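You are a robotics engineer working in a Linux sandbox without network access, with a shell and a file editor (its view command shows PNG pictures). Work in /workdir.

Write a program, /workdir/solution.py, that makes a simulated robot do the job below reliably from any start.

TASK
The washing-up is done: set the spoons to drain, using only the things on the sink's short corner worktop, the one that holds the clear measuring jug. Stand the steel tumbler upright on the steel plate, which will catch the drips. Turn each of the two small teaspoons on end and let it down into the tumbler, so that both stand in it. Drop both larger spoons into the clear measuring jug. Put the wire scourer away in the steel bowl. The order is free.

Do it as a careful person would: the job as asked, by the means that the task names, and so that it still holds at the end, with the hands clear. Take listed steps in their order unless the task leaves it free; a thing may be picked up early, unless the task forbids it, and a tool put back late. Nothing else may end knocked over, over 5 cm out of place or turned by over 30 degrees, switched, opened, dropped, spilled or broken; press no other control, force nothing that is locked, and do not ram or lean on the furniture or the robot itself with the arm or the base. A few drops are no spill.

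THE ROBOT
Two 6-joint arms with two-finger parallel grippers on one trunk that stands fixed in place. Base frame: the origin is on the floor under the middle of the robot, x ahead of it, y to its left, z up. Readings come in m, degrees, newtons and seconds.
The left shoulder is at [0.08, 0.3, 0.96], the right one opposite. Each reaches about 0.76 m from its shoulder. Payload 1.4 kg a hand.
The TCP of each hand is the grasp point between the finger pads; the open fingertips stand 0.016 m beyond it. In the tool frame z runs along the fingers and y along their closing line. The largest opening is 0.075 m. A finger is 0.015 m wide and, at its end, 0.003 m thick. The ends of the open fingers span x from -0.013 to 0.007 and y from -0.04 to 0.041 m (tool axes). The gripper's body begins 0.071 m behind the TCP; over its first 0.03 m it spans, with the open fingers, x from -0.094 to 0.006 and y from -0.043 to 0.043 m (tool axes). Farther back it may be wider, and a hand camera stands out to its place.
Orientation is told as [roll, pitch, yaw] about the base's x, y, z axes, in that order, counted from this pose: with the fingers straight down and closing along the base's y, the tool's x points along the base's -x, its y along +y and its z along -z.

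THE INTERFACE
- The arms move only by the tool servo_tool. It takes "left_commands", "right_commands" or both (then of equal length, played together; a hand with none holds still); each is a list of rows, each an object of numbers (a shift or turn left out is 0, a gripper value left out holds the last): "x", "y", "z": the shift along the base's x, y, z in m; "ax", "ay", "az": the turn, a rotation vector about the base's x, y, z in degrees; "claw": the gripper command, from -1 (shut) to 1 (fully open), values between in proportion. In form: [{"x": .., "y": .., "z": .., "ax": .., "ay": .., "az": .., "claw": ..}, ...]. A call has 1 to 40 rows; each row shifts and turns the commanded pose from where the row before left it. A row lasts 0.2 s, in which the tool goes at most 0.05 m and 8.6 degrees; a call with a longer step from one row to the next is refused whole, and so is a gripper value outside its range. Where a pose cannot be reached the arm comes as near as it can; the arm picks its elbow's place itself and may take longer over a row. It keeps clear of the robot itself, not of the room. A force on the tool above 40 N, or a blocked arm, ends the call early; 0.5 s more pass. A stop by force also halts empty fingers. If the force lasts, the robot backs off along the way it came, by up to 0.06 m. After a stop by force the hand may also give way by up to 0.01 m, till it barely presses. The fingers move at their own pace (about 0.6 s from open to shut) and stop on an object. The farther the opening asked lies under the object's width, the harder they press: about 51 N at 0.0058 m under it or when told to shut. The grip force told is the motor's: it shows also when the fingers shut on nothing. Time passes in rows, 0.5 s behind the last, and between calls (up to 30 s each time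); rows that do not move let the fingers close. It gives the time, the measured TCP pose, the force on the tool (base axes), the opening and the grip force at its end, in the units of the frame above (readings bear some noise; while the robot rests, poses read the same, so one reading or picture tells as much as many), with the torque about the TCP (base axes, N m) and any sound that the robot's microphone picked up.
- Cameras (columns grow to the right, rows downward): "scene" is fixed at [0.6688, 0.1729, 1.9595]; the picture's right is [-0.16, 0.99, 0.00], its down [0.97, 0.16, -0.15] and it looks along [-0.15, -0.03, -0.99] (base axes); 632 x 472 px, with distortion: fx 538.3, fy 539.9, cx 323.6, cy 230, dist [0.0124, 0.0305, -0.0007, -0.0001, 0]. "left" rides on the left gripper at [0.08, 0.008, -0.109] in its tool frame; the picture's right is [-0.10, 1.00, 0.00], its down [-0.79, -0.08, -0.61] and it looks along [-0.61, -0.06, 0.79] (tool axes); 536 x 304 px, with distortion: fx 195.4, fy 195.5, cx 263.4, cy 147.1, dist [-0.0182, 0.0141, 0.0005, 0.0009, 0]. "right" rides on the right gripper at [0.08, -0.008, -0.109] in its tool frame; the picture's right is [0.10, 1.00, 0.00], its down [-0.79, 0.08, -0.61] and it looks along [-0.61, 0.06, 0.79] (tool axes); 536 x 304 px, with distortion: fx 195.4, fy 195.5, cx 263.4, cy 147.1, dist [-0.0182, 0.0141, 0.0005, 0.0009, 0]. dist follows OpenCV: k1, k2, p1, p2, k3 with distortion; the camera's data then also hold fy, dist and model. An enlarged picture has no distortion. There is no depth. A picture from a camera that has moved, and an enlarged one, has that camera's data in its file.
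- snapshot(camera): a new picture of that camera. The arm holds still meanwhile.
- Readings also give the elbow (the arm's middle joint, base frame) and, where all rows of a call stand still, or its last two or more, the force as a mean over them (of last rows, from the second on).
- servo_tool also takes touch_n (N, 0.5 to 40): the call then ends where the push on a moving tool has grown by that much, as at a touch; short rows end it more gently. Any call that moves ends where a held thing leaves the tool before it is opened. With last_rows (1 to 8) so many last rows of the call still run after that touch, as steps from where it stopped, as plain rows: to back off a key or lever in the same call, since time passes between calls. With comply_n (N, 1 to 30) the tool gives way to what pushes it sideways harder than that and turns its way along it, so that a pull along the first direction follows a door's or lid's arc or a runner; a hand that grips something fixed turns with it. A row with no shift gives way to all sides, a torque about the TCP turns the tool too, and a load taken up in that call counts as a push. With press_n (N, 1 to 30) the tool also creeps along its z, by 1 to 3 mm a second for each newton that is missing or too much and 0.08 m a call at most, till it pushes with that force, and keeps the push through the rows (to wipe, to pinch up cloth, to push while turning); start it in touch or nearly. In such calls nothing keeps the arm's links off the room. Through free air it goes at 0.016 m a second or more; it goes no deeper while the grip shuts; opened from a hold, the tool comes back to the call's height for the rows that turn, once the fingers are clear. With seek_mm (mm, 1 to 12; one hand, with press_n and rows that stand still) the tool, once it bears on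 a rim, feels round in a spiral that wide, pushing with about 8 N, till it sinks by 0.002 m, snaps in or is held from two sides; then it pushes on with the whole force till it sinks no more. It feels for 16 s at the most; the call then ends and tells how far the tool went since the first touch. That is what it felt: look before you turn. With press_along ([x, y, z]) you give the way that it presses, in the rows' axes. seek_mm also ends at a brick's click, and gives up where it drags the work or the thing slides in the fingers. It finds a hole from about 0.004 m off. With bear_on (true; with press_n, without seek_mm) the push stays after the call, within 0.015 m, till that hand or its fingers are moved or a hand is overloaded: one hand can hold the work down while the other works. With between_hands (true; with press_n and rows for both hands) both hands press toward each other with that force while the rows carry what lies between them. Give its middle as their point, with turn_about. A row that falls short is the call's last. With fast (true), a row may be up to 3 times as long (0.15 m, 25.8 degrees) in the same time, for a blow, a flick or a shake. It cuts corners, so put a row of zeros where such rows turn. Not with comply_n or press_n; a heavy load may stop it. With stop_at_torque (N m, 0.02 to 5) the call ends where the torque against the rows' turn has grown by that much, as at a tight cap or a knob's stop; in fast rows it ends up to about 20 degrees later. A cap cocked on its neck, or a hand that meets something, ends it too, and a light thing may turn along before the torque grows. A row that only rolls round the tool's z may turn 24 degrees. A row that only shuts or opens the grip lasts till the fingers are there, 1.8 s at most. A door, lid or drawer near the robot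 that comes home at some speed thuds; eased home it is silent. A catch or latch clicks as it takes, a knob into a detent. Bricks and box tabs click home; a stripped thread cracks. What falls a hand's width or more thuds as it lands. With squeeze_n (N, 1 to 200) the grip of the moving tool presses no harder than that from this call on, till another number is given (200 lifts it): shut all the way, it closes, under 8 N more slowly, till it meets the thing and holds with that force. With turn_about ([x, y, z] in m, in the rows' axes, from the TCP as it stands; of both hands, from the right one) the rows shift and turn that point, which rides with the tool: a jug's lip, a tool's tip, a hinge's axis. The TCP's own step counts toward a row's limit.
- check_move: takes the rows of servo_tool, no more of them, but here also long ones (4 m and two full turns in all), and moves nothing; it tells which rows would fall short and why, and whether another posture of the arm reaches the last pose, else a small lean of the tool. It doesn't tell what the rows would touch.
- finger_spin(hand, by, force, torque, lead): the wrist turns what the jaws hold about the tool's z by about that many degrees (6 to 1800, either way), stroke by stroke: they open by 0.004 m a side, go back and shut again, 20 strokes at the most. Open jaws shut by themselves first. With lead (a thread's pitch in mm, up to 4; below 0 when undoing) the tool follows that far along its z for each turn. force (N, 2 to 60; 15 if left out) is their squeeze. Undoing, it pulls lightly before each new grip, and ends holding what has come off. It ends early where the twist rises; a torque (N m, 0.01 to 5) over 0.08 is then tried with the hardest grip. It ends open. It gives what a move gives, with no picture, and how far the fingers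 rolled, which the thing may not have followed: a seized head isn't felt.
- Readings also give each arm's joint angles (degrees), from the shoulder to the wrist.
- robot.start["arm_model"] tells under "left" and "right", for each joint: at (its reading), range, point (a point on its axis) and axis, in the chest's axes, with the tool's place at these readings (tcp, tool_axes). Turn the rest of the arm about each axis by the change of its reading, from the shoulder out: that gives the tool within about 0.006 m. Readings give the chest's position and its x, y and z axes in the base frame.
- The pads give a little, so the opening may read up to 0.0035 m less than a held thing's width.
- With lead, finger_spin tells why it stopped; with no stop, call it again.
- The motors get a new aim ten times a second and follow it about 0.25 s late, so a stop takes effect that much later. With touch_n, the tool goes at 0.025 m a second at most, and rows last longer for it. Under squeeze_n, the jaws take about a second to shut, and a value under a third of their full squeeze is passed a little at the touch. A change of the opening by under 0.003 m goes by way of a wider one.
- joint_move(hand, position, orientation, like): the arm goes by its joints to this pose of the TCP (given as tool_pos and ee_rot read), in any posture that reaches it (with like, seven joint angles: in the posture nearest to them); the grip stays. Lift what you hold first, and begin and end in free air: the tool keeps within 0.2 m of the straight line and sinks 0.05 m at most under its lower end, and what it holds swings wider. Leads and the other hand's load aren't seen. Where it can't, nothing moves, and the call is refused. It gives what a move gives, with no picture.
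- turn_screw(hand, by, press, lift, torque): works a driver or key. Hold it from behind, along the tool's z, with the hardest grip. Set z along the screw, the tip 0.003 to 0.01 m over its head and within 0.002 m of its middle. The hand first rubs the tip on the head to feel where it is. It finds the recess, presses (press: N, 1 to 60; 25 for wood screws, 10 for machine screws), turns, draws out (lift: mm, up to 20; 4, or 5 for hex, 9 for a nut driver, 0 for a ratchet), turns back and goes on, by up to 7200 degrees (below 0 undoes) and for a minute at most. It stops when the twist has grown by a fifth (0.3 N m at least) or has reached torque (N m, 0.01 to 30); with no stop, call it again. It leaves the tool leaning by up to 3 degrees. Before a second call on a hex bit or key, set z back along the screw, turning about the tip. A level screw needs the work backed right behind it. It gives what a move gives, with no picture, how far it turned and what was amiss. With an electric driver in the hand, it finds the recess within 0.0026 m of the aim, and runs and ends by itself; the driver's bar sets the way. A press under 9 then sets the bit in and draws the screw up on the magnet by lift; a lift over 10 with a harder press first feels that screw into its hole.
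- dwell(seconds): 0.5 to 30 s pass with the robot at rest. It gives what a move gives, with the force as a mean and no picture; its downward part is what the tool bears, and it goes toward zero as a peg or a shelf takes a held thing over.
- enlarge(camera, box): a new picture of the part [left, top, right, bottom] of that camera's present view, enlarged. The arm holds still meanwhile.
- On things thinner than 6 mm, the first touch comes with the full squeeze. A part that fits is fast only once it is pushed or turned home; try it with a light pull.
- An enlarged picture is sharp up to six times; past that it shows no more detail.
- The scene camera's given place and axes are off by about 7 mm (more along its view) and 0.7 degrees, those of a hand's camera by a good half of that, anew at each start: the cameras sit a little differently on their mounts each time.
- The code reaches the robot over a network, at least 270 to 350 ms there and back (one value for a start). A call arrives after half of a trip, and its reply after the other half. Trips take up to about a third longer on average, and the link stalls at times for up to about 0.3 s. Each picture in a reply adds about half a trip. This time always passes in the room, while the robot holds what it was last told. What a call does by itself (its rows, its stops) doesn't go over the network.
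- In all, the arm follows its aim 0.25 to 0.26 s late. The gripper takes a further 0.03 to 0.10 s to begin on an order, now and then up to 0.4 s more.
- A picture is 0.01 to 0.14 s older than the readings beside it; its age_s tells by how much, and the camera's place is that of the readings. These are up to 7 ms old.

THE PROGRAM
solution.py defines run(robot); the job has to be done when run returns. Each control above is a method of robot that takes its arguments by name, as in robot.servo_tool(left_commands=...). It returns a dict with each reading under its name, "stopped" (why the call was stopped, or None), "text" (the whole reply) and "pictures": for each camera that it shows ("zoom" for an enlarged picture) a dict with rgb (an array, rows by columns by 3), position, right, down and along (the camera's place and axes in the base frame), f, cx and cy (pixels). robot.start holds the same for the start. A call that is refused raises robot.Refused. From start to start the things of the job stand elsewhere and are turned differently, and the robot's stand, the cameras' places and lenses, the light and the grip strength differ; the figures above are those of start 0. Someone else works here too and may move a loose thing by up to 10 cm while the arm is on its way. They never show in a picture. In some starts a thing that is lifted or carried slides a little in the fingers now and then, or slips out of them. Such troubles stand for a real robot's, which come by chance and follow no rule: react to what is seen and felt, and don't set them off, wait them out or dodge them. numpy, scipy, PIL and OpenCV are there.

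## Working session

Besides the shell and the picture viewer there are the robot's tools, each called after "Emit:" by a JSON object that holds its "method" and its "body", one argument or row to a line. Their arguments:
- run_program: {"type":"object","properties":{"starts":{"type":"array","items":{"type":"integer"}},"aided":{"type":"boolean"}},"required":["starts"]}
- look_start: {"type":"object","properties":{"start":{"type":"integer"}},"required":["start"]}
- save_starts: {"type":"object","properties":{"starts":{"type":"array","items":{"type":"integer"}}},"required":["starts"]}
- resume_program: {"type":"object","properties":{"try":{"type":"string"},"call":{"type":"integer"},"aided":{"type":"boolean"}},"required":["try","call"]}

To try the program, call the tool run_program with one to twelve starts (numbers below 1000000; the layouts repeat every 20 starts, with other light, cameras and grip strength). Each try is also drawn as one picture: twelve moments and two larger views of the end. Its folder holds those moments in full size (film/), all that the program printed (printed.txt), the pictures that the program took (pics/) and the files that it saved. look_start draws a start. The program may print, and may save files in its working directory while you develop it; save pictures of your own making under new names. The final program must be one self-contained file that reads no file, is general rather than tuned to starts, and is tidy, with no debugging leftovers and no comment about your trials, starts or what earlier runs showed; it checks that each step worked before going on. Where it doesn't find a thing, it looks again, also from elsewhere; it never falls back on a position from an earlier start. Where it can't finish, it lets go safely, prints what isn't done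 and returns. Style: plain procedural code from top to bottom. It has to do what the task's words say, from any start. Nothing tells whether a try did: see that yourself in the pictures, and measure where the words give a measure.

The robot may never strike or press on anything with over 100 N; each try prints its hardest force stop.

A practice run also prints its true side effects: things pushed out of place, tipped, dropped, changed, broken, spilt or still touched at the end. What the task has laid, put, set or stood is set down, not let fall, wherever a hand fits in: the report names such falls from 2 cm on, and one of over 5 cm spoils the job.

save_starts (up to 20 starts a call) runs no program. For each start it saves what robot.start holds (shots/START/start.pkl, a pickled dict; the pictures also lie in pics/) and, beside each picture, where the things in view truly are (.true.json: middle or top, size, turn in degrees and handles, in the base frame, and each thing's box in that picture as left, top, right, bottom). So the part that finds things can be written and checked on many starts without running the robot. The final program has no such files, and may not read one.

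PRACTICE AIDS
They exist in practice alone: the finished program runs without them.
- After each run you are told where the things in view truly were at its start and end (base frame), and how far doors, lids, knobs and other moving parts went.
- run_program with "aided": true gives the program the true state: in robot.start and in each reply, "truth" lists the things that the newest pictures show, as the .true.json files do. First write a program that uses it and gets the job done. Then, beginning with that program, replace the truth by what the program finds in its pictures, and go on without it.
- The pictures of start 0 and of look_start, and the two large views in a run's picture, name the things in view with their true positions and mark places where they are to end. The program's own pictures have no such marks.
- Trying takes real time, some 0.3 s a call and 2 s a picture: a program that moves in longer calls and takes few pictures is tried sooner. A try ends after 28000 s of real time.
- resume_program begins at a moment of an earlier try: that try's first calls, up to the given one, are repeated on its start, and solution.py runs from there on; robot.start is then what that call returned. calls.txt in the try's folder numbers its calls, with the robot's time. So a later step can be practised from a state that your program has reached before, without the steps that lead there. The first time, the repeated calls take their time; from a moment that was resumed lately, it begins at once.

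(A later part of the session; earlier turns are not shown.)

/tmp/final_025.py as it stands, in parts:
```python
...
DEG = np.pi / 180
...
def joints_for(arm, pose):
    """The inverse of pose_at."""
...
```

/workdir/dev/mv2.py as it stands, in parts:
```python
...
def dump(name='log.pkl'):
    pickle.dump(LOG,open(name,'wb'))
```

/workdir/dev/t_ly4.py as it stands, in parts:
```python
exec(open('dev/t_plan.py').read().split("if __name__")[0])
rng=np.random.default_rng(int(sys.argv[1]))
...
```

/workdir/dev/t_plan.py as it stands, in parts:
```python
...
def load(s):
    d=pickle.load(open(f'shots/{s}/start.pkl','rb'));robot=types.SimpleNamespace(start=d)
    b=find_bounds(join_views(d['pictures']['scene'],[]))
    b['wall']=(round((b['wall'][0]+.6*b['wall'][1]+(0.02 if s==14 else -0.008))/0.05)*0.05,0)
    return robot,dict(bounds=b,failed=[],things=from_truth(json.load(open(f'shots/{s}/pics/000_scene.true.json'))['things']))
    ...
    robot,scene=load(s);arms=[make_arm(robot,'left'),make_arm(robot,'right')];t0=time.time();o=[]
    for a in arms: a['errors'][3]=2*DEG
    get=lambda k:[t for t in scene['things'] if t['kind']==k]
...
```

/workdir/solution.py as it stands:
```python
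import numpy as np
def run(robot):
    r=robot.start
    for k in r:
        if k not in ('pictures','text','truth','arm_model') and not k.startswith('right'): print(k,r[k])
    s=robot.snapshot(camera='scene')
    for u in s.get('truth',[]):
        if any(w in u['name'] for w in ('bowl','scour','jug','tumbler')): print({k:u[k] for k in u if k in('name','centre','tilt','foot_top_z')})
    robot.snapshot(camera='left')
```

Emit:
{"method": "resume_program", "body": {
  "try": "025_start169",
  "call": 184,
  "aided": true
}}

```text
start 169: the program ran to its end; ended at 351 s after 2 calls; force stops 1, the hardest at 40 N; side effects: scourer is still touched; picture: runs/027_start169/film.png
truly, at the start (base frame, m): steel tumbler middle [0.543, 0.43, 0.866], turned -169.0 degrees; steel dinner plate middle [0.773, 0.435, 0.83], turned 134.0 degrees; teaspoon middle [0.5, 0.36, 0.827], turned 0.0 degrees; tumbler top [0.543, 0.43, 0.824], turned -169.0 degrees; teaspoon middle [0.527, 0.295, 0.827], turned -165.0 degrees; spoon middle [0.528, 0.23, 0.829], turned 0.0 degrees; measuring jug middle [0.749, 0.207, 0.892], turned 177.0 degrees; spoon middle [0.484, 0.148, 0.829], turned -12.0 degrees; steel scourer middle [0.431, -0.034, 0.837], turned 152.0 degrees; used steel bowl middle [0.705, 0.007, 0.845], turned 83.0 degrees; sink unit cupboard door middle [0.424, 0.268, 0.47], turned to 0.0 degrees (shut 0.0, open 94.0)
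truly, at the end (base frame, m): steel tumbler middle [0.765, 0.433, 0.87], turned -174.0 degrees; steel dinner plate middle [0.773, 0.435, 0.83], turned 134.0 degrees; teaspoon middle [0.785, 0.433, 0.895], turned 35.0 degrees; tumbler top [0.765, 0.433, 0.828], turned -174.0 degrees; teaspoon middle [0.776, 0.435, 0.892], turned -164.0 degrees; spoon middle [0.528, 0.23, 0.829], turned 0.0 degrees; measuring jug middle [0.749, 0.207, 0.892], turned 177.0 degrees; spoon middle [0.484, 0.148, 0.829], turned -12.0 degrees; steel scourer middle [0.684, 0.012, 0.876], turned 172.0 degrees; used steel bowl middle [0.69, 0.012, 0.845], turned 79.0 degrees; plug middle [0.919, -0.292, 0.836], turned -90.0 degrees
truly, parts that move: sink unit cupboard door turns from 0 (shut) to 94 (open) degrees: 0 at the start, 0 to 0 on the way, 0 at the end
stopped stopped in row 26 (left hand): the force on the tool passed its limit at 40 N (the readings are from after the stop); the commanded pose is now the measured one
clock 350.0
left_tool_pos [0.6929, 0.0033, 0.9181]
left_ee_rot [-7.0, -58.2, -17.1]
left_ft_force [1.9, -0.8, -3.5]
left_mean force [-17.04, 7.48, -2.48]
left_ft_torque [0.06, 0.12, 0.01]
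left_gripper_width 0.0359
left_gripper_force 51.3
left_joint angles [24.7, 69.0, 0.0, 28.7, 23.8, 89.5, 4.0]
left_elbow [0.3008, 0.1857, 1.0541]
left joints allow a turn about the tool's z of [120.0, -110.0]
chest position [-0.0, 0.0, 0.96]
chest axes [[1.0, 0.0, 0.0], [0.0, 1.0, 0.0], [0.0, 0.0, 1.0]]
stops so far 1, the hardest at 40 N
stopped in row 26 (left hand) the force on the tool passed its limit at 40 N (the readings are from after the stop); the commanded pose is now the measured one
{'name': 'steel tumbler', 'centre': [0.765, 0.433, 0.87], 'tilt': 0, 'foot_top_z': [0.824, 0.916]}
{'name': 'tumbler'}
{'name': 'measuring jug', 'centre': [0.749, 0.207, 0.892], 'tilt': 0, 'foot_top_z': [0.82, 0.965]}
{'name': 'steel scourer', 'centre': [0.677, 0.015, 0.855], 'tilt': 20, 'foot_top_z': [0.823, 0.886]}
{'name': 'used steel bowl', 'centre': [0.69, 0.012, 0.845], 'tilt': 0, 'foot_top_z': [0.82, 0.871]}
```

```bash
cd /workdir && cp /tmp/final_025.py solution.py && cp -r src /tmp/src_025 && python3 - <<'EOF'
s=open('dev/t_plan.py').read()
s=s.replace("""    return s+f" p{-np.arcsin(R[-1][2,2])/DEG:.0f} f{fall*1000:.0f}\"""","""    el=[joints_for(h['arm'],x)[2]/DEG for x in P];p0=-np.arcsin(R[0][2,2])/DEG
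    return s+f" p{p0:.0f}>{-np.arcsin(R[-1][2,2])/DEG:.0f} f{fall*1000:.0f} E{el[0]:.0f}>{el[1]:.0f}\"""")
s=s.replace("a['errors'][3]=2*DEG","a['errors'][3]=float(os.environ.get('SAG',2))*DEG")
open('dev/t_plan.py','w').write(s)
EOF
export OMP_NUM_THREADS=1 OPENBLAS_NUM_THREADS=1
(SAG=5 python3 dev/t_plan.py 0 1 2 3 4 5 6 7 8 9 > /tmp/plan_c0.txt &  SAG=5 python3 dev/t_plan.py 10 11 12 13 14 15 16 17 18 19 > /tmp/plan_c1.txt; wait); cat /tmp/plan_c0.txt /tmp/plan_c1.txt | awk -F'|' '{n=split($0,a,"|"); printf "%s |", a[1]; for(i=2;i<=n;i++){ if (match(a[i],/E[0-9]+>[0-9]+/)) printf " %s %s", substr(a[i],2,3), substr(a[i],RSTART,RLENGTH); else printf " RELAY"}; print ""}'
```

```text
0 sco r c1.0/5.5 b60 o23,-0 L-24 p36>36 f8 E36>39  | tum E57>62 spo E63>89 spo E49>89 tea E48>46 tea E55>78
1 sco l c0.0/1.5 b60 o9,0 L-4 p56>56 f5 E34>48  | tum E37>46 spo E94>117 spo E73>108 tea E57>74 tea E41>72
2 sco l c0.0/1.9 b60 o10,-0 L-8 p52>52 f5 E33>47  | tum E89>93 spo E33>54 spo E33>69 tea E91>103 tea E98>114
3 sco l c0.0/1.5 b60 o9,-0 L-4 p56>56 f5 E33>47  | tum E35>43 spo E35>50 spo E37>77 tea E49>66 tea E49>71
4 sco r c1.0/5.5 b60 o23,-0 L-24 p36>36 f8 E32>35  | tum E30>40 spo E61>60 spo E67>78 tea E34>63 tea E59>64
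5 sco l c0.0/4.8 b60 o23,-0 L-24 p36>36 f8 E28>32  | tum E104>108 spo E69>68 spo E38>67 RELAY tea E96>116
6 sco r c1.0/6.6 b60 o24,0 L-28 p32>32 f11 E33>34  | tum E35>43 spo E89>95 spo E64>93 tea E52>48 tea E49>71
7 sco l c0.0/2.8 b60 o21,-0 L-16 p44>44 f5 E34>40  | tum E88>92 spo E34>42 spo E35>74 tea E96>110 tea E90>110
8 sco r c1.0/9.0 b60 o17,0 L-32 p28>28 f15 E30>35  | tum E35>44 spo E89>95 spo E50>93 tea E55>69 tea E49>72
9 sco l c0.0/7.5 b50 o14,0 L-20 p30>30 f11 E26>34  | tum E38>46 spo E42>58 spo E46>77 tea E56>70 tea E44>67
10 sco r c1.0/3.6 b70 o23,0 L-24 p46>46 f5 E36>43  | tum E44>51 spo E31>73 spo E35>65 tea E71>85 tea E71>89
11 sco l c0.0/6.4 b50 o22,0 L-20 p30>30 f11 E31>30  | tum E55>60 spo E62>92 spo E46>86 tea E52>67 tea E64>84
12 sco l c0.0/0.8 b50 o4,-0 L12 p62>62 f2 E40>53  | tum E79>83 spo E37>57 spo E34>53 tea E81>95 tea E72>93
13 sco l c0.0/0.6 b60 o6,0 L8 p68>68 f2 E39>54  | tum E74>78 spo E55>54 spo E35>55 tea E69>85 tea E67>90
14 sco l c0.0/2.8 b60 o21,-0 L-16 p44>44 f5 E37>43  | tum E36>44 spo E70>99 spo E59>98 tea E45>66 tea E51>75
15 sco l c0.0/0.6 b70 o9,-0 L-4 p66>66 f2 E38>53  | tum E40>48 spo E81>101 spo E77>115 tea E51>68 tea E62>81
16 sco r c1.0/5.2 b50 o20,-0 L-12 p38>38 f8 E35>38  | tum E80>84 spo E59>86 spo E44>80 tea E85>100 tea E91>108
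17 sco r c1.0/3.2 b70 o14,0 L-20 p50>50 f5 E29>44  | tum E35>44 spo E37>54 spo E36>72 RELAY tea E41>66
18 sco r c1.0/2.8 b60 o10,0 L-8 p52>52 f5 E32>46  | tum E64>69 spo E35>65 spo E38>56 tea E68>84 tea E72>90
19 sco l c0.0/7.6 b60 o17,0 L-32 p28>28 f11 E30>36  | tum E57>62 spo E77>100 spo E55>91 tea E66>80 tea E48>76
```

```bash
cd /workdir && cat > dev/peek.py <<'EOF'
import numpy as np
def run(robot):
    r=robot.start
    for k in r:
        if k in ('left_tool_pos','left_ee_rot','left_ft_force','left_mean force','left_joint angles','left_gripper_width','stopped'): print(k,r[k])
    s=robot.snapshot(camera='scene')
    for u in s.get('truth',[]):
        if any(w in u['name'] for w in ('bowl','scour')): print({k:u[k] for k in u if k in('name','centre','tilt','foot_top_z')})
    robot.snapshot(camera='left')
EOF
cp dev/peek.py solution.py
```

```text
(no output)
```

Emit:
{"method": "resume_program", "body": {
  "try": "025_start169",
  "call": 226,
  "aided": true
}}

```text
start 169: the program ran to its end; ended at 434 s after 2 calls; force stops 2, the hardest at 40 N; side effects: scourer is still touched; picture: runs/028_start169/film.png
truly, at the start (base frame, m): steel tumbler middle [0.543, 0.43, 0.866], turned -169.0 degrees; steel dinner plate middle [0.773, 0.435, 0.83], turned 134.0 degrees; teaspoon middle [0.5, 0.36, 0.827], turned 0.0 degrees; tumbler top [0.543, 0.43, 0.824], turned -169.0 degrees; teaspoon middle [0.527, 0.295, 0.827], turned -165.0 degrees; spoon middle [0.528, 0.23, 0.829], turned 0.0 degrees; measuring jug middle [0.749, 0.207, 0.892], turned 177.0 degrees; spoon middle [0.484, 0.148, 0.829], turned -12.0 degrees; steel scourer middle [0.431, -0.034, 0.837], turned 152.0 degrees; used steel bowl middle [0.705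, 0.007, 0.845], turned 83.0 degrees; sink unit cupboard door middle [0.424, 0.268, 0.47], turned to 0.0 degrees (shut 0.0, open 94.0)
truly, at the end (base frame, m): steel tumbler middle [0.765, 0.433, 0.87], turned -174.0 degrees; steel dinner plate middle [0.773, 0.435, 0.83], turned 134.0 degrees; teaspoon middle [0.785, 0.433, 0.895], turned 35.0 degrees; tumbler top [0.765, 0.433, 0.828], turned -174.0 degrees; teaspoon middle [0.776, 0.435, 0.892], turned -164.0 degrees; spoon middle [0.528, 0.23, 0.829], turned 0.0 degrees; measuring jug middle [0.749, 0.207, 0.892], turned 177.0 degrees; spoon middle [0.484, 0.148, 0.829], turned -12.0 degrees; steel scourer middle [0.699, 0.01, 0.905], turned 172.0 degrees; used steel bowl middle [0.688, 0.013, 0.845], turned 79.0 degrees; plug middle [0.919, -0.292, 0.836], turned -90.0 degrees; tap spout middle [0.847, -0.36, 1.092], turned to 0.0 degrees (shut 0.0, open 60.0)
truly, parts that move: sink unit cupboard door turns from 0 (shut) to 94 (open) degrees: 0 at the start, 0 to 0 on the way, 0 at the end; tap spout turns from 0 (shut) to 60 (open) degrees: 0 at the start, 0 to 0 on the way, 0 at the end
stopped None
left_tool_pos [0.692, 0.0067, 0.9378]
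left_ee_rot [-8.4, -62.6, -15.7]
left_ft_force [-7.5, 3.7, -1.7]
left_mean force [-7.25, 3.42, -1.53]
left_gripper_width 0.0359
left_joint angles [24.5, 60.9, 0.0, 43.4, 12.8, 89.5, 4.0]
{'name': 'steel scourer', 'centre': [0.699, 0.01, 0.905], 'tilt': 18, 'foot_top_z': [0.874, 0.936]}
{'name': 'used steel bowl', 'centre': [0.688, 0.013, 0.845], 'tilt': 0, 'foot_top_z': [0.82, 0.871]}
```

```bash
cd /workdir && cp /tmp/final_025.py solution.py && ls runs/*/log.pkl | wc -l && cat > /tmp/fz.py <<'EOF'
import sys,pickle,glob,re,numpy as np
rows=[]
for f in sorted(glob.glob('/workdir/runs/*/log.pkl')):
    d=f.split('/')[-2]
    try: out=open(f.replace('log.pkl','out.txt')).read()
    except: continue
    if 'LOWER' not in out: continue
    L=pickle.load(open(f,'rb'))
    kind=None
    for line in out.splitlines():
        if line.startswith('HOLD'): kind,side=line.split()[1:3]
        m=re.match(r'LOWER (.*?) err.*gap (-?\d+).* n(\d+) t',line)
        if m and '/' in m.group(1):
            steps=[tuple(map(float,s.split('/'))) for s in m.group(1).split()]
            n=int(m.group(3))
            last=L[n][1].get(side+'_commands',[])
            # find where the steps begin
            k=n
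            while L[k][0]=='servo_tool': k-=1
            idx=list(range(k+1,n+1))
            broke=steps[-1][1]>=16 and steps[-1][0]>=6
            idx=idx[:-1] if broke else idx
            idx=idx[-len(steps):]
            for j,(s,i) in enumerate(zip(steps,idx)):
                r=L[i][2]
                rows.append((d,kind,j,len(steps),s[0],s[1],r[side+'_ft_force'][2],r[side+'_joint angles'][3],int(m.group(2)),i))
pickle.dump(rows,open('/tmp/fz.pkl','wb'))
print(len(rows))
for r in rows:
    if r[5]>=13: print(r)
EOF
python3 /tmp/fz.py
```

```text
99
2736
('013_start17', 'teaspoon', 7, 9, -1.0, 13.0, 1.8, 60.3, 34, 335)
('013_start17', 'teaspoon', 8, 9, 13.0, 27.0, 3.0, 61.3, 34, 336)
('013_start17', 'teaspoon', 9, 10, 18.0, 25.0, 3.1, 54.4, 33, 382)
('013_start17', 'teaspoon', 9, 10, 18.0, 28.0, 2.3, 53.7, 33, 426)
('013_start18', 'spoon', 8, 9, 11.0, 16.0, 1.3, 57.3, 80, 295)
('014_start104', 'tumbler', 2, 3, 4.0, 14.0, 3.2, 44.1, 6, 53)
('014_start108', 'tumbler', 2, 3, 5.0, 13.0, 2.0, 44.9, 6, 65)
('015_start118', 'spoon', 0, 1, 33.0, 22.0, 1.4, 33.4, 168, 187)
('015_start118', 'spoon', 0, 1, 18.0, 20.0, -0.5, 36.9, 157, 264)
('015_start118', 'spoon', 1, 11, 4.0, 13.0, 1.1, 40.0, 17, 303)
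('015_start118', 'spoon', 8, 9, 9.0, 23.0, 2.2, 59.1, 78, 416)
('017_start137', 'spoon', 9, 11, 5.0, 16.0, 2.3, 61.7, 61, 245)
('017_start137', 'spoon', 10, 11, 19.0, 33.0, 5.0, 61.9, 61, 246)
('017_start138', 'spoon', 8, 9, 10.0, 18.0, 1.5, 55.8, 73, 331)
('018_start122', 'spoon', 11, 12, 20.0, 28.0, 2.9, 68.9, 54, 214)
('018_start159', 'scourer', 3, 5, 7.0, 13.0, 2.7, 40.5, 16, 216)
('021_start148', 'tumbler', 3, 4, 3.0, 13.0, 2.3, 37.6, 5, 64)
('021_start149', 'teaspoon', 0, 1, 7.0, 19.0, 0.8, 65.5, 143, 173)
('021_start149', 'teaspoon', 0, 2, -3.0, 15.0, 1.1, 61.1, 35, 180)
('021_start149', 'teaspoon', 1, 2, 2.0, 18.0, -3.3, 60.3, 35, 181)
('021_start149', 'teaspoon', 0, 1, 12.0, 17.0, -0.6, 59.5, 167, 387)
('021_start149', 'teaspoon', 0, 1, 4.0, 18.0, -0.9, 66.5, 37, 394)
('022_start0', 'tumbler', 2, 3, 13.0, 20.0, 3.0, 77.7, 16, 95)
('023_start2', 'tumbler', 2, 3, 10.0, 13.0, 3.0, 90.3, 12, 117)
('024_start11', 'tumbler', 2, 3, 14.0, 23.0, 2.9, 48.8, 16, 124)
```

```bash
cd /workdir && cp dev/peek.py solution.py
```

```text
(no output)
```

Emit:
{"method": "resume_program", "body": {
  "try": "025_start169",
  "call": 225,
  "aided": true
}}

```text
start 169: the program ran to its end; ended at 431 s after 2 calls; force stops 2, the hardest at 40 N; side effects: scourer is still touched; picture: runs/029_start169/film.png
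truly, at the start (base frame, m): steel tumbler middle [0.543, 0.43, 0.866], turned -169.0 degrees; steel dinner plate middle [0.773, 0.435, 0.83], turned 134.0 degrees; teaspoon middle [0.5, 0.36, 0.827], turned 0.0 degrees; tumbler top [0.543, 0.43, 0.824], turned -169.0 degrees; teaspoon middle [0.527, 0.295, 0.827], turned -165.0 degrees; spoon middle [0.528, 0.23, 0.829], turned 0.0 degrees; measuring jug middle [0.749, 0.207, 0.892], turned 177.0 degrees; spoon middle [0.484, 0.148, 0.829], turned -12.0 degrees; steel scourer middle [0.431, -0.034, 0.837], turned 152.0 degrees; used steel bowl middle [0.705, 0.007, 0.845], turned 83.0 degrees; sink unit cupboard door middle [0.424, 0.268, 0.47], turned to 0.0 degrees (shut 0.0, open 94.0)
truly, at the end (base frame, m): steel tumbler middle [0.765, 0.433, 0.87], turned -174.0 degrees; steel dinner plate middle [0.773, 0.435, 0.83], turned 134.0 degrees; teaspoon middle [0.785, 0.433, 0.895], turned 35.0 degrees; tumbler top [0.765, 0.433, 0.828], turned -174.0 degrees; teaspoon middle [0.776, 0.435, 0.892], turned -164.0 degrees; spoon middle [0.528, 0.23, 0.829], turned 0.0 degrees; measuring jug middle [0.749, 0.207, 0.892], turned 177.0 degrees; spoon middle [0.484, 0.148, 0.829], turned -12.0 degrees; steel scourer middle [0.699, 0.01, 0.902], turned 172.0 degrees; used steel bowl middle [0.688, 0.013, 0.845], turned 79.0 degrees; plug middle [0.919, -0.292, 0.836], turned -90.0 degrees; tap spout middle [0.847, -0.36, 1.092], turned to 0.0 degrees (shut 0.0, open 60.0)
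truly, parts that move: sink unit cupboard door turns from 0 (shut) to 94 (open) degrees: 0 at the start, 0 to 0 on the way, 0 at the end; tap spout turns from 0 (shut) to 60 (open) degrees: 0 at the start, 0 to 0 on the way, 0 at the end
stopped None
left_tool_pos [0.6926, 0.0078, 0.9341]
left_ee_rot [-8.4, -62.6, -15.6]
left_ft_force [-0.2, 0.2, 1.8]
left_mean force [0.2, -0.18, 2.13]
left_gripper_width 0.0359
left_joint angles [24.4, 61.0, 0.0, 44.0, 12.1, 89.5, 4.1]
{'name': 'steel scourer', 'centre': [0.699, 0.01, 0.902], 'tilt': 18, 'foot_top_z': [0.872, 0.933]}
{'name': 'used steel bowl', 'centre': [0.688, 0.013, 0.845], 'tilt': 0, 'foot_top_z': [0.82, 0.871]}
```

Emit:
{"method": "resume_program", "body": {
  "try": "025_start169",
  "call": 224,
  "aided": true
}}

```text
start 169: the program ran to its end; ended at 428 s after 2 calls; force stops 2, the hardest at 40 N; side effects: scourer is still touched; picture: runs/030_start169/film.png
truly, at the start (base frame, m): steel tumbler middle [0.543, 0.43, 0.866], turned -169.0 degrees; steel dinner plate middle [0.773, 0.435, 0.83], turned 134.0 degrees; teaspoon middle [0.5, 0.36, 0.827], turned 0.0 degrees; tumbler top [0.543, 0.43, 0.824], turned -169.0 degrees; teaspoon middle [0.527, 0.295, 0.827], turned -165.0 degrees; spoon middle [0.528, 0.23, 0.829], turned 0.0 degrees; measuring jug middle [0.749, 0.207, 0.892], turned 177.0 degrees; spoon middle [0.484, 0.148, 0.829], turned -12.0 degrees; steel scourer middle [0.431, -0.034, 0.837], turned 152.0 degrees; used steel bowl middle [0.705, 0.007, 0.845], turned 83.0 degrees; sink unit cupboard door middle [0.424, 0.268, 0.47], turned to 0.0 degrees (shut 0.0, open 94.0)
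truly, at the end (base frame, m): steel tumbler middle [0.765, 0.433, 0.87], turned -174.0 degrees; steel dinner plate middle [0.773, 0.435, 0.83], turned 134.0 degrees; teaspoon middle [0.785, 0.433, 0.895], turned 35.0 degrees; tumbler top [0.765, 0.433, 0.828], turned -174.0 degrees; teaspoon middle [0.776, 0.435, 0.892], turned -164.0 degrees; spoon middle [0.528, 0.23, 0.829], turned 0.0 degrees; measuring jug middle [0.749, 0.207, 0.892], turned 177.0 degrees; spoon middle [0.484, 0.148, 0.829], turned -12.0 degrees; steel scourer middle [0.693, 0.012, 0.911], turned 172.0 degrees; used steel bowl middle [0.688, 0.013, 0.845], turned 79.0 degrees; plug middle [0.919, -0.292, 0.836], turned -90.0 degrees; tap spout middle [0.847, -0.36, 1.092], turned to 0.0 degrees (shut 0.0, open 60.0)
truly, parts that move: sink unit cupboard door turns from 0 (shut) to 94 (open) degrees: 0 at the start, 0 to 0 on the way, 0 at the end; tap spout turns from 0 (shut) to 60 (open) degrees: 0 at the start, 0 to 0 on the way, 0 at the end
stopped None
left_tool_pos [0.6878, 0.0101, 0.9426]
left_ee_rot [-8.0, -61.3, -15.9]
left_ft_force [0.9, -0.4, 1.5]
left_mean force [1.72, -0.96, 1.86]
left_gripper_width 0.0359
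left_joint angles [24.4, 60.2, 0.0, 42.6, 15.6, 89.4, 4.1]
{'name': 'steel scourer', 'centre': [0.693, 0.012, 0.911], 'tilt': 17, 'foot_top_z': [0.881, 0.941]}
{'name': 'used steel bowl', 'centre': [0.688, 0.013, 0.845], 'tilt': 0, 'foot_top_z': [0.82, 0.871]}
```

```bash
cd /workdir && cp /tmp/final_025.py solution.py
```

```text
(no output)
```

```bash
cd /workdir && grep -l "^STOP" runs/*/out.txt | while read f; do echo "== $f"; grep -n "^STOP\|^LOWER" $f | cut -c1-150; done | head -150
```

```text
== runs/009_start2/out.txt
40:STOP 78 stopped in row 11 (left hand): the held thing left the tool; the commanded pose is now the measured one | clock: 158.3
89:STOP 140 stopped in row 8 (left hand): the held thing left the tool; the commanded pose is now the measured one | clock: 289.4
== runs/010_start18/out.txt
2:STOP 18 stopped in row 11 (left hand): the arm was blocked; the commanded pose is now the measured one | clock: 46.4
== runs/010_start19/out.txt
57:STOP 108 stopped in row 13 (left hand): the held thing left the tool; the commanded pose is now the measured one | clock: 231.2
== runs/011_start10/out.txt
37:STOP 105 stopped in row 7 (left hand): the force on the tool passed its limit at 40 N (the readings are from after the stop); the commanded pose is
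== runs/011_start18/out.txt
97:STOP 192 stopped in row 1 (left hand): the held thing left the tool; the commanded pose is now the measured one | clock: 380.5
194:STOP 325 stopped in row 4 (left hand): the arm was blocked (hand on something outside); the commanded pose is now the measured one | clock: 644.7
== runs/011_start9/out.txt
168:STOP 304 stopped in row 11 (left hand): the held thing left the tool; the commanded pose is now the measured one | clock: 592.7
194:STOP 331 stopped in row 8 (left hand): the held thing left the tool; the commanded pose is now the measured one | clock: 640.3
== runs/013_start18/out.txt
2:STOP 24 left hand out of reach, approached as far as the arm can row 8 (row 8: joint 4 at its end (1 is at the shoulder); short by 0.006 m and 2.0 d
23:LOWER -16/-16 5/-11 -7/3 2/-1 -6/7 err [ 0. -1. -6.] gap 5  entry off [3. 4. 0.] low -4 tilt 8 n72 t158.3
42:LOWER -0/2 -2/5 3/7 err [ 1. -0.  3.] gap 5  entry off [-3.  1. -2.] low -2 tilt 1 n111 t220.0
61:LOWER 16/12 -18/-6 4/-5 -4/-1 2/1 -1/2 -1/3 -2/4 5/2 6/3 -8/3 err [-1. -1. -8.] gap 8  entry off [-27.   7.  -5.] low -8 tilt 101/78 n152 t294.3
81:LOWER -1/7 -2/6 -1/8 -1/7 -1/7 -0/7 -1/7 -0/6 err [ 0.  1. -0.] gap 13  entry off [-1. -1.  2.] low 0 tilt 78/78 n189 t360.3
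101:LOWER 7/-4 -0/5 1/8 -2/6 1/7 0/8 -0/8 -2/6 2/8 err [1. 0. 2.] gap 22  entry off [-3. -2.  1.] low -1 tilt 72/72 n228 t435.4
120:LOWER -1/3 -2/3 -3/1 err [-1. -1. -3.] gap 3  n259 t490.8
138:LOWER 11/10 -21/-9 -2/-13 1/4 2/6 0/6 -2/4 1/5 11/16 err [ 0. -1. 24.] gap 80  entry off [-19.   5.   0.] low -2 tilt 101/79 n296 t558.3
== runs/014_start108/out.txt
18:LOWER -3/3 -4/1 5/13 err [ 4. -0.  5.] gap 6  n65 t133.8
36:LOWER -17/-19 5/-14 -1/-15 -0/-16 2/-14 -2/4 -2/3 -2/2 -1/4 -3/2 err [ 0. -1. -3.] gap 23  n107 t212.7
55:LOWER 0/3 0/7 -4/7 -3/8 -4/9 -4/8 -3/7 -6/9 err [-1. -0. -6.] gap 8  n147 t297.6
74:LOWER -2/-12 -6/-17 2/-16 -4/7 -3/4 -2/6 -1/6 -0/8 -3/7 -5/8 err [ 1. -1. -5.] gap 9  n191 t392.9
91:STOP 221 stopped in row 1 (left hand): the held thing left the tool; the commanded pose is now the measured one | clock: 456.2
135:LOWER -3/-15 -2/-15 -0/-15 4/3 1/5 -2/3 -1/2 1/4 1/4 1/5 0/5 -0/5 -1/4 err [-1. -1. -1.] gap 15  n293 t604.4
168:LOWER -6/-13 -3/-14 -3/-17 err [-0. -1. -3.] gap 18  n375 t764.3
== runs/015_start118/out.txt
28:LOWER -5/-12 -1/-13 2/-11 1/8 err [ 0. -0.  1.] gap 12  n87 t200.8
46:LOWER 12/-7 -3/1 4/7 err [ 1. -0.  4.] gap 6  n127 t266.8
62:STOP 154 stopped in row 8 (left hand): the held thing left the tool; the commanded pose is now the measured one | clock: 318.4
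89:LOWER 33/22 err [ -3.   2. 151.] gap 168  n188 t389.1
91:LOWER -0/4 1/6 1/4 err [ 0. -1.  1.] gap 4  n196 t407.3
109:LOWER 2/9 -2/7 0/8 -2/7 -0/9 -1/8 -0/8 err [-0.  0. -0.] gap 20  n230 t477.4
128:LOWER 18/20 err [  7.  -4. 142.] gap 157  n265 t549.5
130:LOWER 3/5 -10/2 4/7 err [ 4. -3.  4.] gap 6  n273 t568.8
148:LOWER -3/4 4/13 -9/4 -3/7 -1/0 -3/3 -10/4 -1/-3 0/-1 -6/-0 1/-1 err [1. 1. 1.] gap 17  n312 t644.9
167:LOWER 4/9 -4/7 -1/7 -4/6 -0/8 -1/7 -1/7 -1/7 err [ 0. -0. -1.] gap 36  n349 t725.9
185:LOWER -0/5 -2/5 -1/6 err [-0. -0. -1.] gap 3  n379 t786.5
203:LOWER 19/11 -4/6 2/-0 -2/7 -4/5 -4/4 -1/5 0/11 9/23 err [ 0. -0. 23.] gap 78  n417 t862.6
== runs/017_start132/out.txt
18:LOWER -3/-9 -0/-9 3/10 -7/3 -2/-6 err [-1.  1. -2.] gap 6  n53 t124.6
47:LOWER 3/4 -1/3 -1/2 2/8 err [1. 1. 2.] gap 5  n113 t221.1
65:LOWER -6/-15 -4/-19 0/-19 -4/4 -6/-2 3/9 -1/8 -5/5 -2/6 -2/6 -5/5 err [ 0.  1. -5.] gap 11  n155 t302.6
82:STOP 181 stopped in row 9 (left hand): the held thing left the tool; the commanded pose is now the measured one | clock: 360.2
109:LOWER -13/-21 2/-18 -5/-16 -5/-2 -7/-5 -10/-9 -9/-5 -3/1 1/7 -9/6 -5/5 -5/6 err [-1.  0. -5.] gap 21  n221 t447.4
126:STOP 247 stopped in row 1 (left hand): the held thing left the tool; the commanded pose is now the measured one | clock: 500.7
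154:LOWER 4/7 0/7 -0/6 -3/4 2/6 0/6 -1/6 -0/5 err [-1. -0. -0.] gap 14  n283 t570.9
173:LOWER 6/6 -2/5 0/6 -1/5 1/6 -0/6 0/6 0/6 -1/6 -0/5 err [-0.  1. -0.] gap 14  n323 t652.6
== runs/021_start149/out.txt
18:LOWER -12/-12 -9/-21 3/4 5/10 err [ 4. -0.  5.] gap 6  entry off [-4. -1. -3.] low -4 tilt 0 n64 t137.5
36:LOWER -6/-18 1/-16 -4/4 -1/6 -4/5 3/9 -2/8 err [-1.  1. -2.] gap 18  entry off [-4. -2.  2.] low -0 tilt 71/71 n104 t215.4
54:STOP 142 stopped in row 4 (left hand): the force on the tool passed its limit at 40 N (the readings are from after the stop); the commanded pose is
64:STOP 143 stopped in row 1 (left hand): the force on the tool passed its limit at 40 N (the readings are from after the stop); the commanded pose is
75:STOP 144 stopped in row 6 (left hand): the force on the tool passed its limit at 40 N (the readings are from after the stop); the commanded pose is
85:STOP 145 stopped in row 5 (left hand): the force on the tool passed its limit at 40 N (the readings are from after the stop); the commanded pose is
111:LOWER 7/19 err [-28.  -6. 133.] gap 143  entry off [-4. -1. 10.] low 9 tilt 80/81 n174 t371.7
113:LOWER -3/15 2/18 err [-9. -1. 32.] gap 35  entry off [-1.  4.  3.] low -2 tilt 2/1 n181 t387.1
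121:STOP 199 stopped in row 3 (left hand): the force on the tool passed its limit at 40 N (the readings are from after the stop); the commanded pose i
131:STOP 200 stopped in row 3 (left hand): the force on the tool passed its limit at 40 N (the readings are from after the stop); the commanded pose i
142:STOP 201 stopped in row 4 (left hand): the force on the tool passed its limit at 40 N (the readings are from after the stop); the commanded pose i
152:STOP 202 stopped in row 3 (left hand): the force on the tool passed its limit at 40 N (the readings are from after the stop); the commanded pose i
177:LOWER -45/-26 -5/-30 2/-13 -6/-8 err [-3.  2. -6.] gap 11  entry off [-1.  1. -1.] low -10 tilt 17 n239 t527.1
197:LOWER -16/-29 -27/-29 -13/-30 -18/-22 -21/-19 -19/-18 -17/-14 -15/-9 -3/-11 -18/-6 err [ -5.   1. -18.] gap -2  entry off [ 3. -1.  8.] low 6 tilt
219:STOP 336 stopped in row 5 (left hand): the held thing left the tool; the commanded pose is now the measured one | clock: 756.1
241:STOP 354 stopped in row 2 (left hand): the force on the tool passed its limit at 40 N (the readings are from after the stop); the commanded pose i
267:LOWER 12/17 err [-20.  -4. 158.] gap 167  entry off [-3.  0.  6.] low 5 tilt 81/81 n388 t875.1
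269:LOWER 4/18 err [ 2.  3. 43.] gap 37  entry off [-2.  4.  3.] low -4 tilt 9/2 n394 t890.5
277:STOP 412 stopped in row 4 (left hand): the force on the tool passed its limit at 40 N (the readings are from after the stop); the commanded pose i
287:STOP 413 stopped in row 5 (left hand): the force on the tool passed its limit at 40 N (the readings are from after the stop); the commanded pose i
297:STOP 414 stopped in row 4 (left hand): the force on the tool passed its limit at 40 N (the readings are from after the stop); the commanded pose i
307:STOP 415 stopped in row 4 (left hand): the force on the tool passed its limit at 40 N (the readings are from after the stop); the commanded pose i
330:STOP 439 stopped in row 1 (left hand): the held thing left the tool; the commanded pose is now the measured one | clock: 994.9
358:LOWER 5/6 -4/9 2/7 -5/2 -1/1 -1/3 1/7 -1/3 -4/1 err [-1. -1. -4.] gap 16  entry off [-3. -0. 12.] low 12 tilt 83/84 n481 t1089.8
== runs/023_start7/out.txt
37:STOP 80 stopped in row 10 (left hand): the held thing left the tool; the commanded pose is now the measured one | clock: 178.7
64:LOWER -0/1 -1/1 -2/2 err [-1. -1. -2.] gap -1  n108 t243.6
```

```bash
cd /workdir && cat > dev/peek2.py <<'EOF'
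import numpy as np
SYNC=True
def run(robot):
    r=robot.start
    def show(tag,r,cmd): print(tag,'pos',np.round(np.array(r['left_tool_pos'])*1e3,1),'above aim',np.round((np.array(r['left_tool_pos'])-cmd)*1e3,1),'q',r['left_joint angles'],'F',r['left_ft_force'],r['clock'],r['stopped'])
    cmd=np.array(r['left_tool_pos']);show('start',r,cmd)
    if SYNC:
        r=robot.joint_move(hand='left',position=r['left_tool_pos'],orientation=r['left_ee_rot'],like=r['left_joint angles']);show('sync',r,cmd);print(r['text'][:300])
    for d in ([0,0,0.06],[-0.12,0.05,0.04],[0,0,-0.03],[0,0,0.03],[0,0,-0.03]):
        r=robot.servo_tool(left_commands=[dict(zip('xyz',np.array(d)/10))]*10+[{}]*4);cmd=cmd+d;show(str(d),r,cmd)
        if r['stopped']: cmd=np.array(r['left_tool_pos'])
EOF
cp dev/peek2.py solution.py
```

```text
(no output)
```

Emit:
{"method": "resume_program", "body": {
  "try": "025_start169",
  "call": 185
}}

```text
start 169: the program ran to its end; ended at 369 s after 6 calls; force stops 3, the hardest at 40 N; side effects: scourer is still touched; picture: runs/031_start169/film.png
truly, at the start (base frame, m): steel tumbler middle [0.543, 0.43, 0.866], turned -169.0 degrees; steel dinner plate middle [0.773, 0.435, 0.83], turned 134.0 degrees; teaspoon middle [0.5, 0.36, 0.827], turned 0.0 degrees; tumbler top [0.543, 0.43, 0.824], turned -169.0 degrees; teaspoon middle [0.527, 0.295, 0.827], turned -165.0 degrees; spoon middle [0.528, 0.23, 0.829], turned 0.0 degrees; measuring jug middle [0.749, 0.207, 0.892], turned 177.0 degrees; spoon middle [0.484, 0.148, 0.829], turned -12.0 degrees; steel scourer middle [0.431, -0.034, 0.837], turned 152.0 degrees; used steel bowl middle [0.705, 0.007, 0.845], turned 83.0 degrees; sink unit cupboard door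 middle [0.424, 0.268, 0.47], turned to 0.0 degrees (shut 0.0, open 94.0)
truly, at the end (base frame, m): steel tumbler middle [0.765, 0.433, 0.87], turned -174.0 degrees; steel dinner plate middle [0.773, 0.435, 0.83], turned 134.0 degrees; teaspoon middle [0.785, 0.433, 0.895], turned 35.0 degrees; tumbler top [0.765, 0.433, 0.828], turned -174.0 degrees; teaspoon middle [0.776, 0.435, 0.892], turned -164.0 degrees; spoon middle [0.528, 0.23, 0.829], turned 0.0 degrees; measuring jug middle [0.749, 0.207, 0.892], turned 177.0 degrees; spoon middle [0.484, 0.148, 0.829], turned -12.0 degrees; steel scourer middle [0.56, 0.068, 0.891], turned 171.0 degrees; used steel bowl middle [0.67, 0.022, 0.845], turned 79.0 degrees
truly, parts that move: sink unit cupboard door turns from 0 (shut) to 94 (open) degrees: 0 at the start, 0 to 0 on the way, 0 at the end
start pos [678.9   8.4 900.1] above aim [0. 0. 0.] q [24.8, 68.7, 0.0, 30.0, 27.8, 89.4, 4.1] F [3.3, -1.2, -0.1] 351.4 stopped in row 4 (left hand): the force on the tool passed its limit at 40 N (the readings are from after the stop); the commanded pose is now the measured one
sync pos [678.3   8.9 893.2] above aim [-0.6  0.5 -6.9] q [24.8, 69.1, 0.0, 30.3, 27.7, 89.3, 4.1] F [-7.9, 3.0, -1.6] 352.4 None
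clock: 352.4
left_tool_pos: [0.6783, 0.0089, 0.8932]
left_ee_rot: [-6.0, -52.7, -18.1]
left_ft_force: [-7.9, 3.0, -1.6]
left_ft_torque: [-0.06, -0.12, 0.03]
left_gripper_width: 0.036
left_gripper_force: 51.9
left_joint angles: [24.8, 69.1, 0.0, 30.3, 27.7, 89.3, 4.1]
left_elbow: [0.3032, 0.1882, 1.0
[0, 0, 0.06] pos [675.5   9.  901. ] above aim [ -3.4   0.6 -59.1] q [24.9, 68.5, 0.0, 29.5, 29.4, 89.3, 4.1] F [13.1, -5.7, 1.9] 354.0 stopped in row 4 (left hand): the force on the tool passed its limit at 40 N (the readings are from after the stop); the commanded pose is now the measured one
[-0.12, 0.05, 0.04] pos [557.3  60.8 943.2] above aim [1.8 1.8 2.2] q [25.2, 28.7, 0.0, 90.0, 9.7, 89.5, 4.2] F [7.0, -2.5, 0.9] 357.6 None
[0, 0, -0.03] pos [554.4  61.2 923.7] above aim [-1.1  2.2 12.7] q [25.3, 29.0, 0.0, 94.9, 3.5, 89.6, 4.2] F [0.7, -0.4, 1.2] 361.3 None
[0, 0, 0.03] pos [551.9  61.9 933.6] above aim [-3.6  2.9 -7.4] q [25.3, 28.5, 0.0, 92.0, 8.5, 89.5, 4.2] F [0.5, 0.3, -3.2] 364.9 None
[0, 0, -0.03] pos [554.3  60.  922.3] above aim [-1.2  1.  11.3] q [25.4, 29.1, 0.0, 94.9, 3.3, 89.6, 4.3] F [-0.2, 0.5, 2.0] 368.7 None
```

```bash
cd /workdir && sed 's/SYNC=True/SYNC=False/' dev/peek2.py > solution.py
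```

```text
(no output)
```

Emit:
{"method": "resume_program", "body": {
  "try": "025_start169",
  "call": 185
}}

```text
start 169: the program ran to its end; ended at 368 s after 5 calls; force stops 3, the hardest at 40 N; side effects: scourer is still touched; picture: runs/032_start169/film.png
truly, at the start (base frame, m): steel tumbler middle [0.543, 0.43, 0.866], turned -169.0 degrees; steel dinner plate middle [0.773, 0.435, 0.83], turned 134.0 degrees; teaspoon middle [0.5, 0.36, 0.827], turned 0.0 degrees; tumbler top [0.543, 0.43, 0.824], turned -169.0 degrees; teaspoon middle [0.527, 0.295, 0.827], turned -165.0 degrees; spoon middle [0.528, 0.23, 0.829], turned 0.0 degrees; measuring jug middle [0.749, 0.207, 0.892], turned 177.0 degrees; spoon middle [0.484, 0.148, 0.829], turned -12.0 degrees; steel scourer middle [0.431, -0.034, 0.837], turned 152.0 degrees; used steel bowl middle [0.705, 0.007, 0.845], turned 83.0 degrees; sink unit cupboard door middle [0.424, 0.268, 0.47], turned to 0.0 degrees (shut 0.0, open 94.0)
truly, at the end (base frame, m): steel tumbler middle [0.765, 0.433, 0.87], turned -174.0 degrees; steel dinner plate middle [0.773, 0.435, 0.83], turned 134.0 degrees; teaspoon middle [0.785, 0.433, 0.895], turned 35.0 degrees; tumbler top [0.765, 0.433, 0.828], turned -174.0 degrees; teaspoon middle [0.776, 0.435, 0.892], turned -164.0 degrees; spoon middle [0.528, 0.23, 0.829], turned 0.0 degrees; measuring jug middle [0.749, 0.207, 0.892], turned 177.0 degrees; spoon middle [0.484, 0.148, 0.829], turned -12.0 degrees; steel scourer middle [0.56, 0.069, 0.903], turned 171.0 degrees; used steel bowl middle [0.667, 0.024, 0.845], turned 79.0 degrees
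truly, parts that move: sink unit cupboard door turns from 0 (shut) to 94 (open) degrees: 0 at the start, 0 to 0 on the way, 0 at the end
start pos [678.9   8.4 900.1] above aim [0. 0. 0.] q [24.8, 68.7, 0.0, 30.0, 27.8, 89.4, 4.1] F [3.3, -1.2, -0.1] 351.4 stopped in row 4 (left hand): the force on the tool passed its limit at 40 N (the readings are from after the stop); the commanded pose is now the measured one
[0, 0, 0.06] pos [672.9  12.  903.1] above aim [ -6.    3.6 -57. ] q [24.8, 68.3, 0.0, 29.0, 31.1, 89.3, 4.1] F [13.8, -6.9, 0.8] 353.2 stopped in row 5 (left hand): the force on the tool passed its limit at 40 N (the readings are from after the stop); the commanded pose is now the measured one
[-0.12, 0.05, 0.04] pos [557.6  61.9 954. ] above aim [ 4.7 -0.1 10.9] q [25.1, 27.7, 0.0, 89.4, 10.5, 89.5, 4.2] F [6.9, -3.0, 1.8] 356.8 None
[0, 0, -0.03] pos [554.6  62.6 933.9] above aim [ 1.7  0.6 20.8] q [25.2, 27.8, 0.0, 94.7, 4.1, 89.6, 4.2] F [1.4, -0.3, 1.5] 360.4 None
[0, 0, 0.03] pos [553.   63.6 946.1] above aim [0.1 1.6 3. ] q [25.1, 27.3, 0.0, 91.6, 9.3, 89.5, 4.2] F [0.6, -0.1, -2.5] 364.1 None
[0, 0, -0.03] pos [554.5  62.1 933.7] above aim [ 1.6  0.1 20.6] q [25.2, 27.8, 0.0, 94.9, 3.8, 89.6, 4.2] F [-1.0, 0.4, 0.5] 367.7 None
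```

```bash
cd /workdir && cp /tmp/final_025.py solution.py
```

```text
(no output)
```

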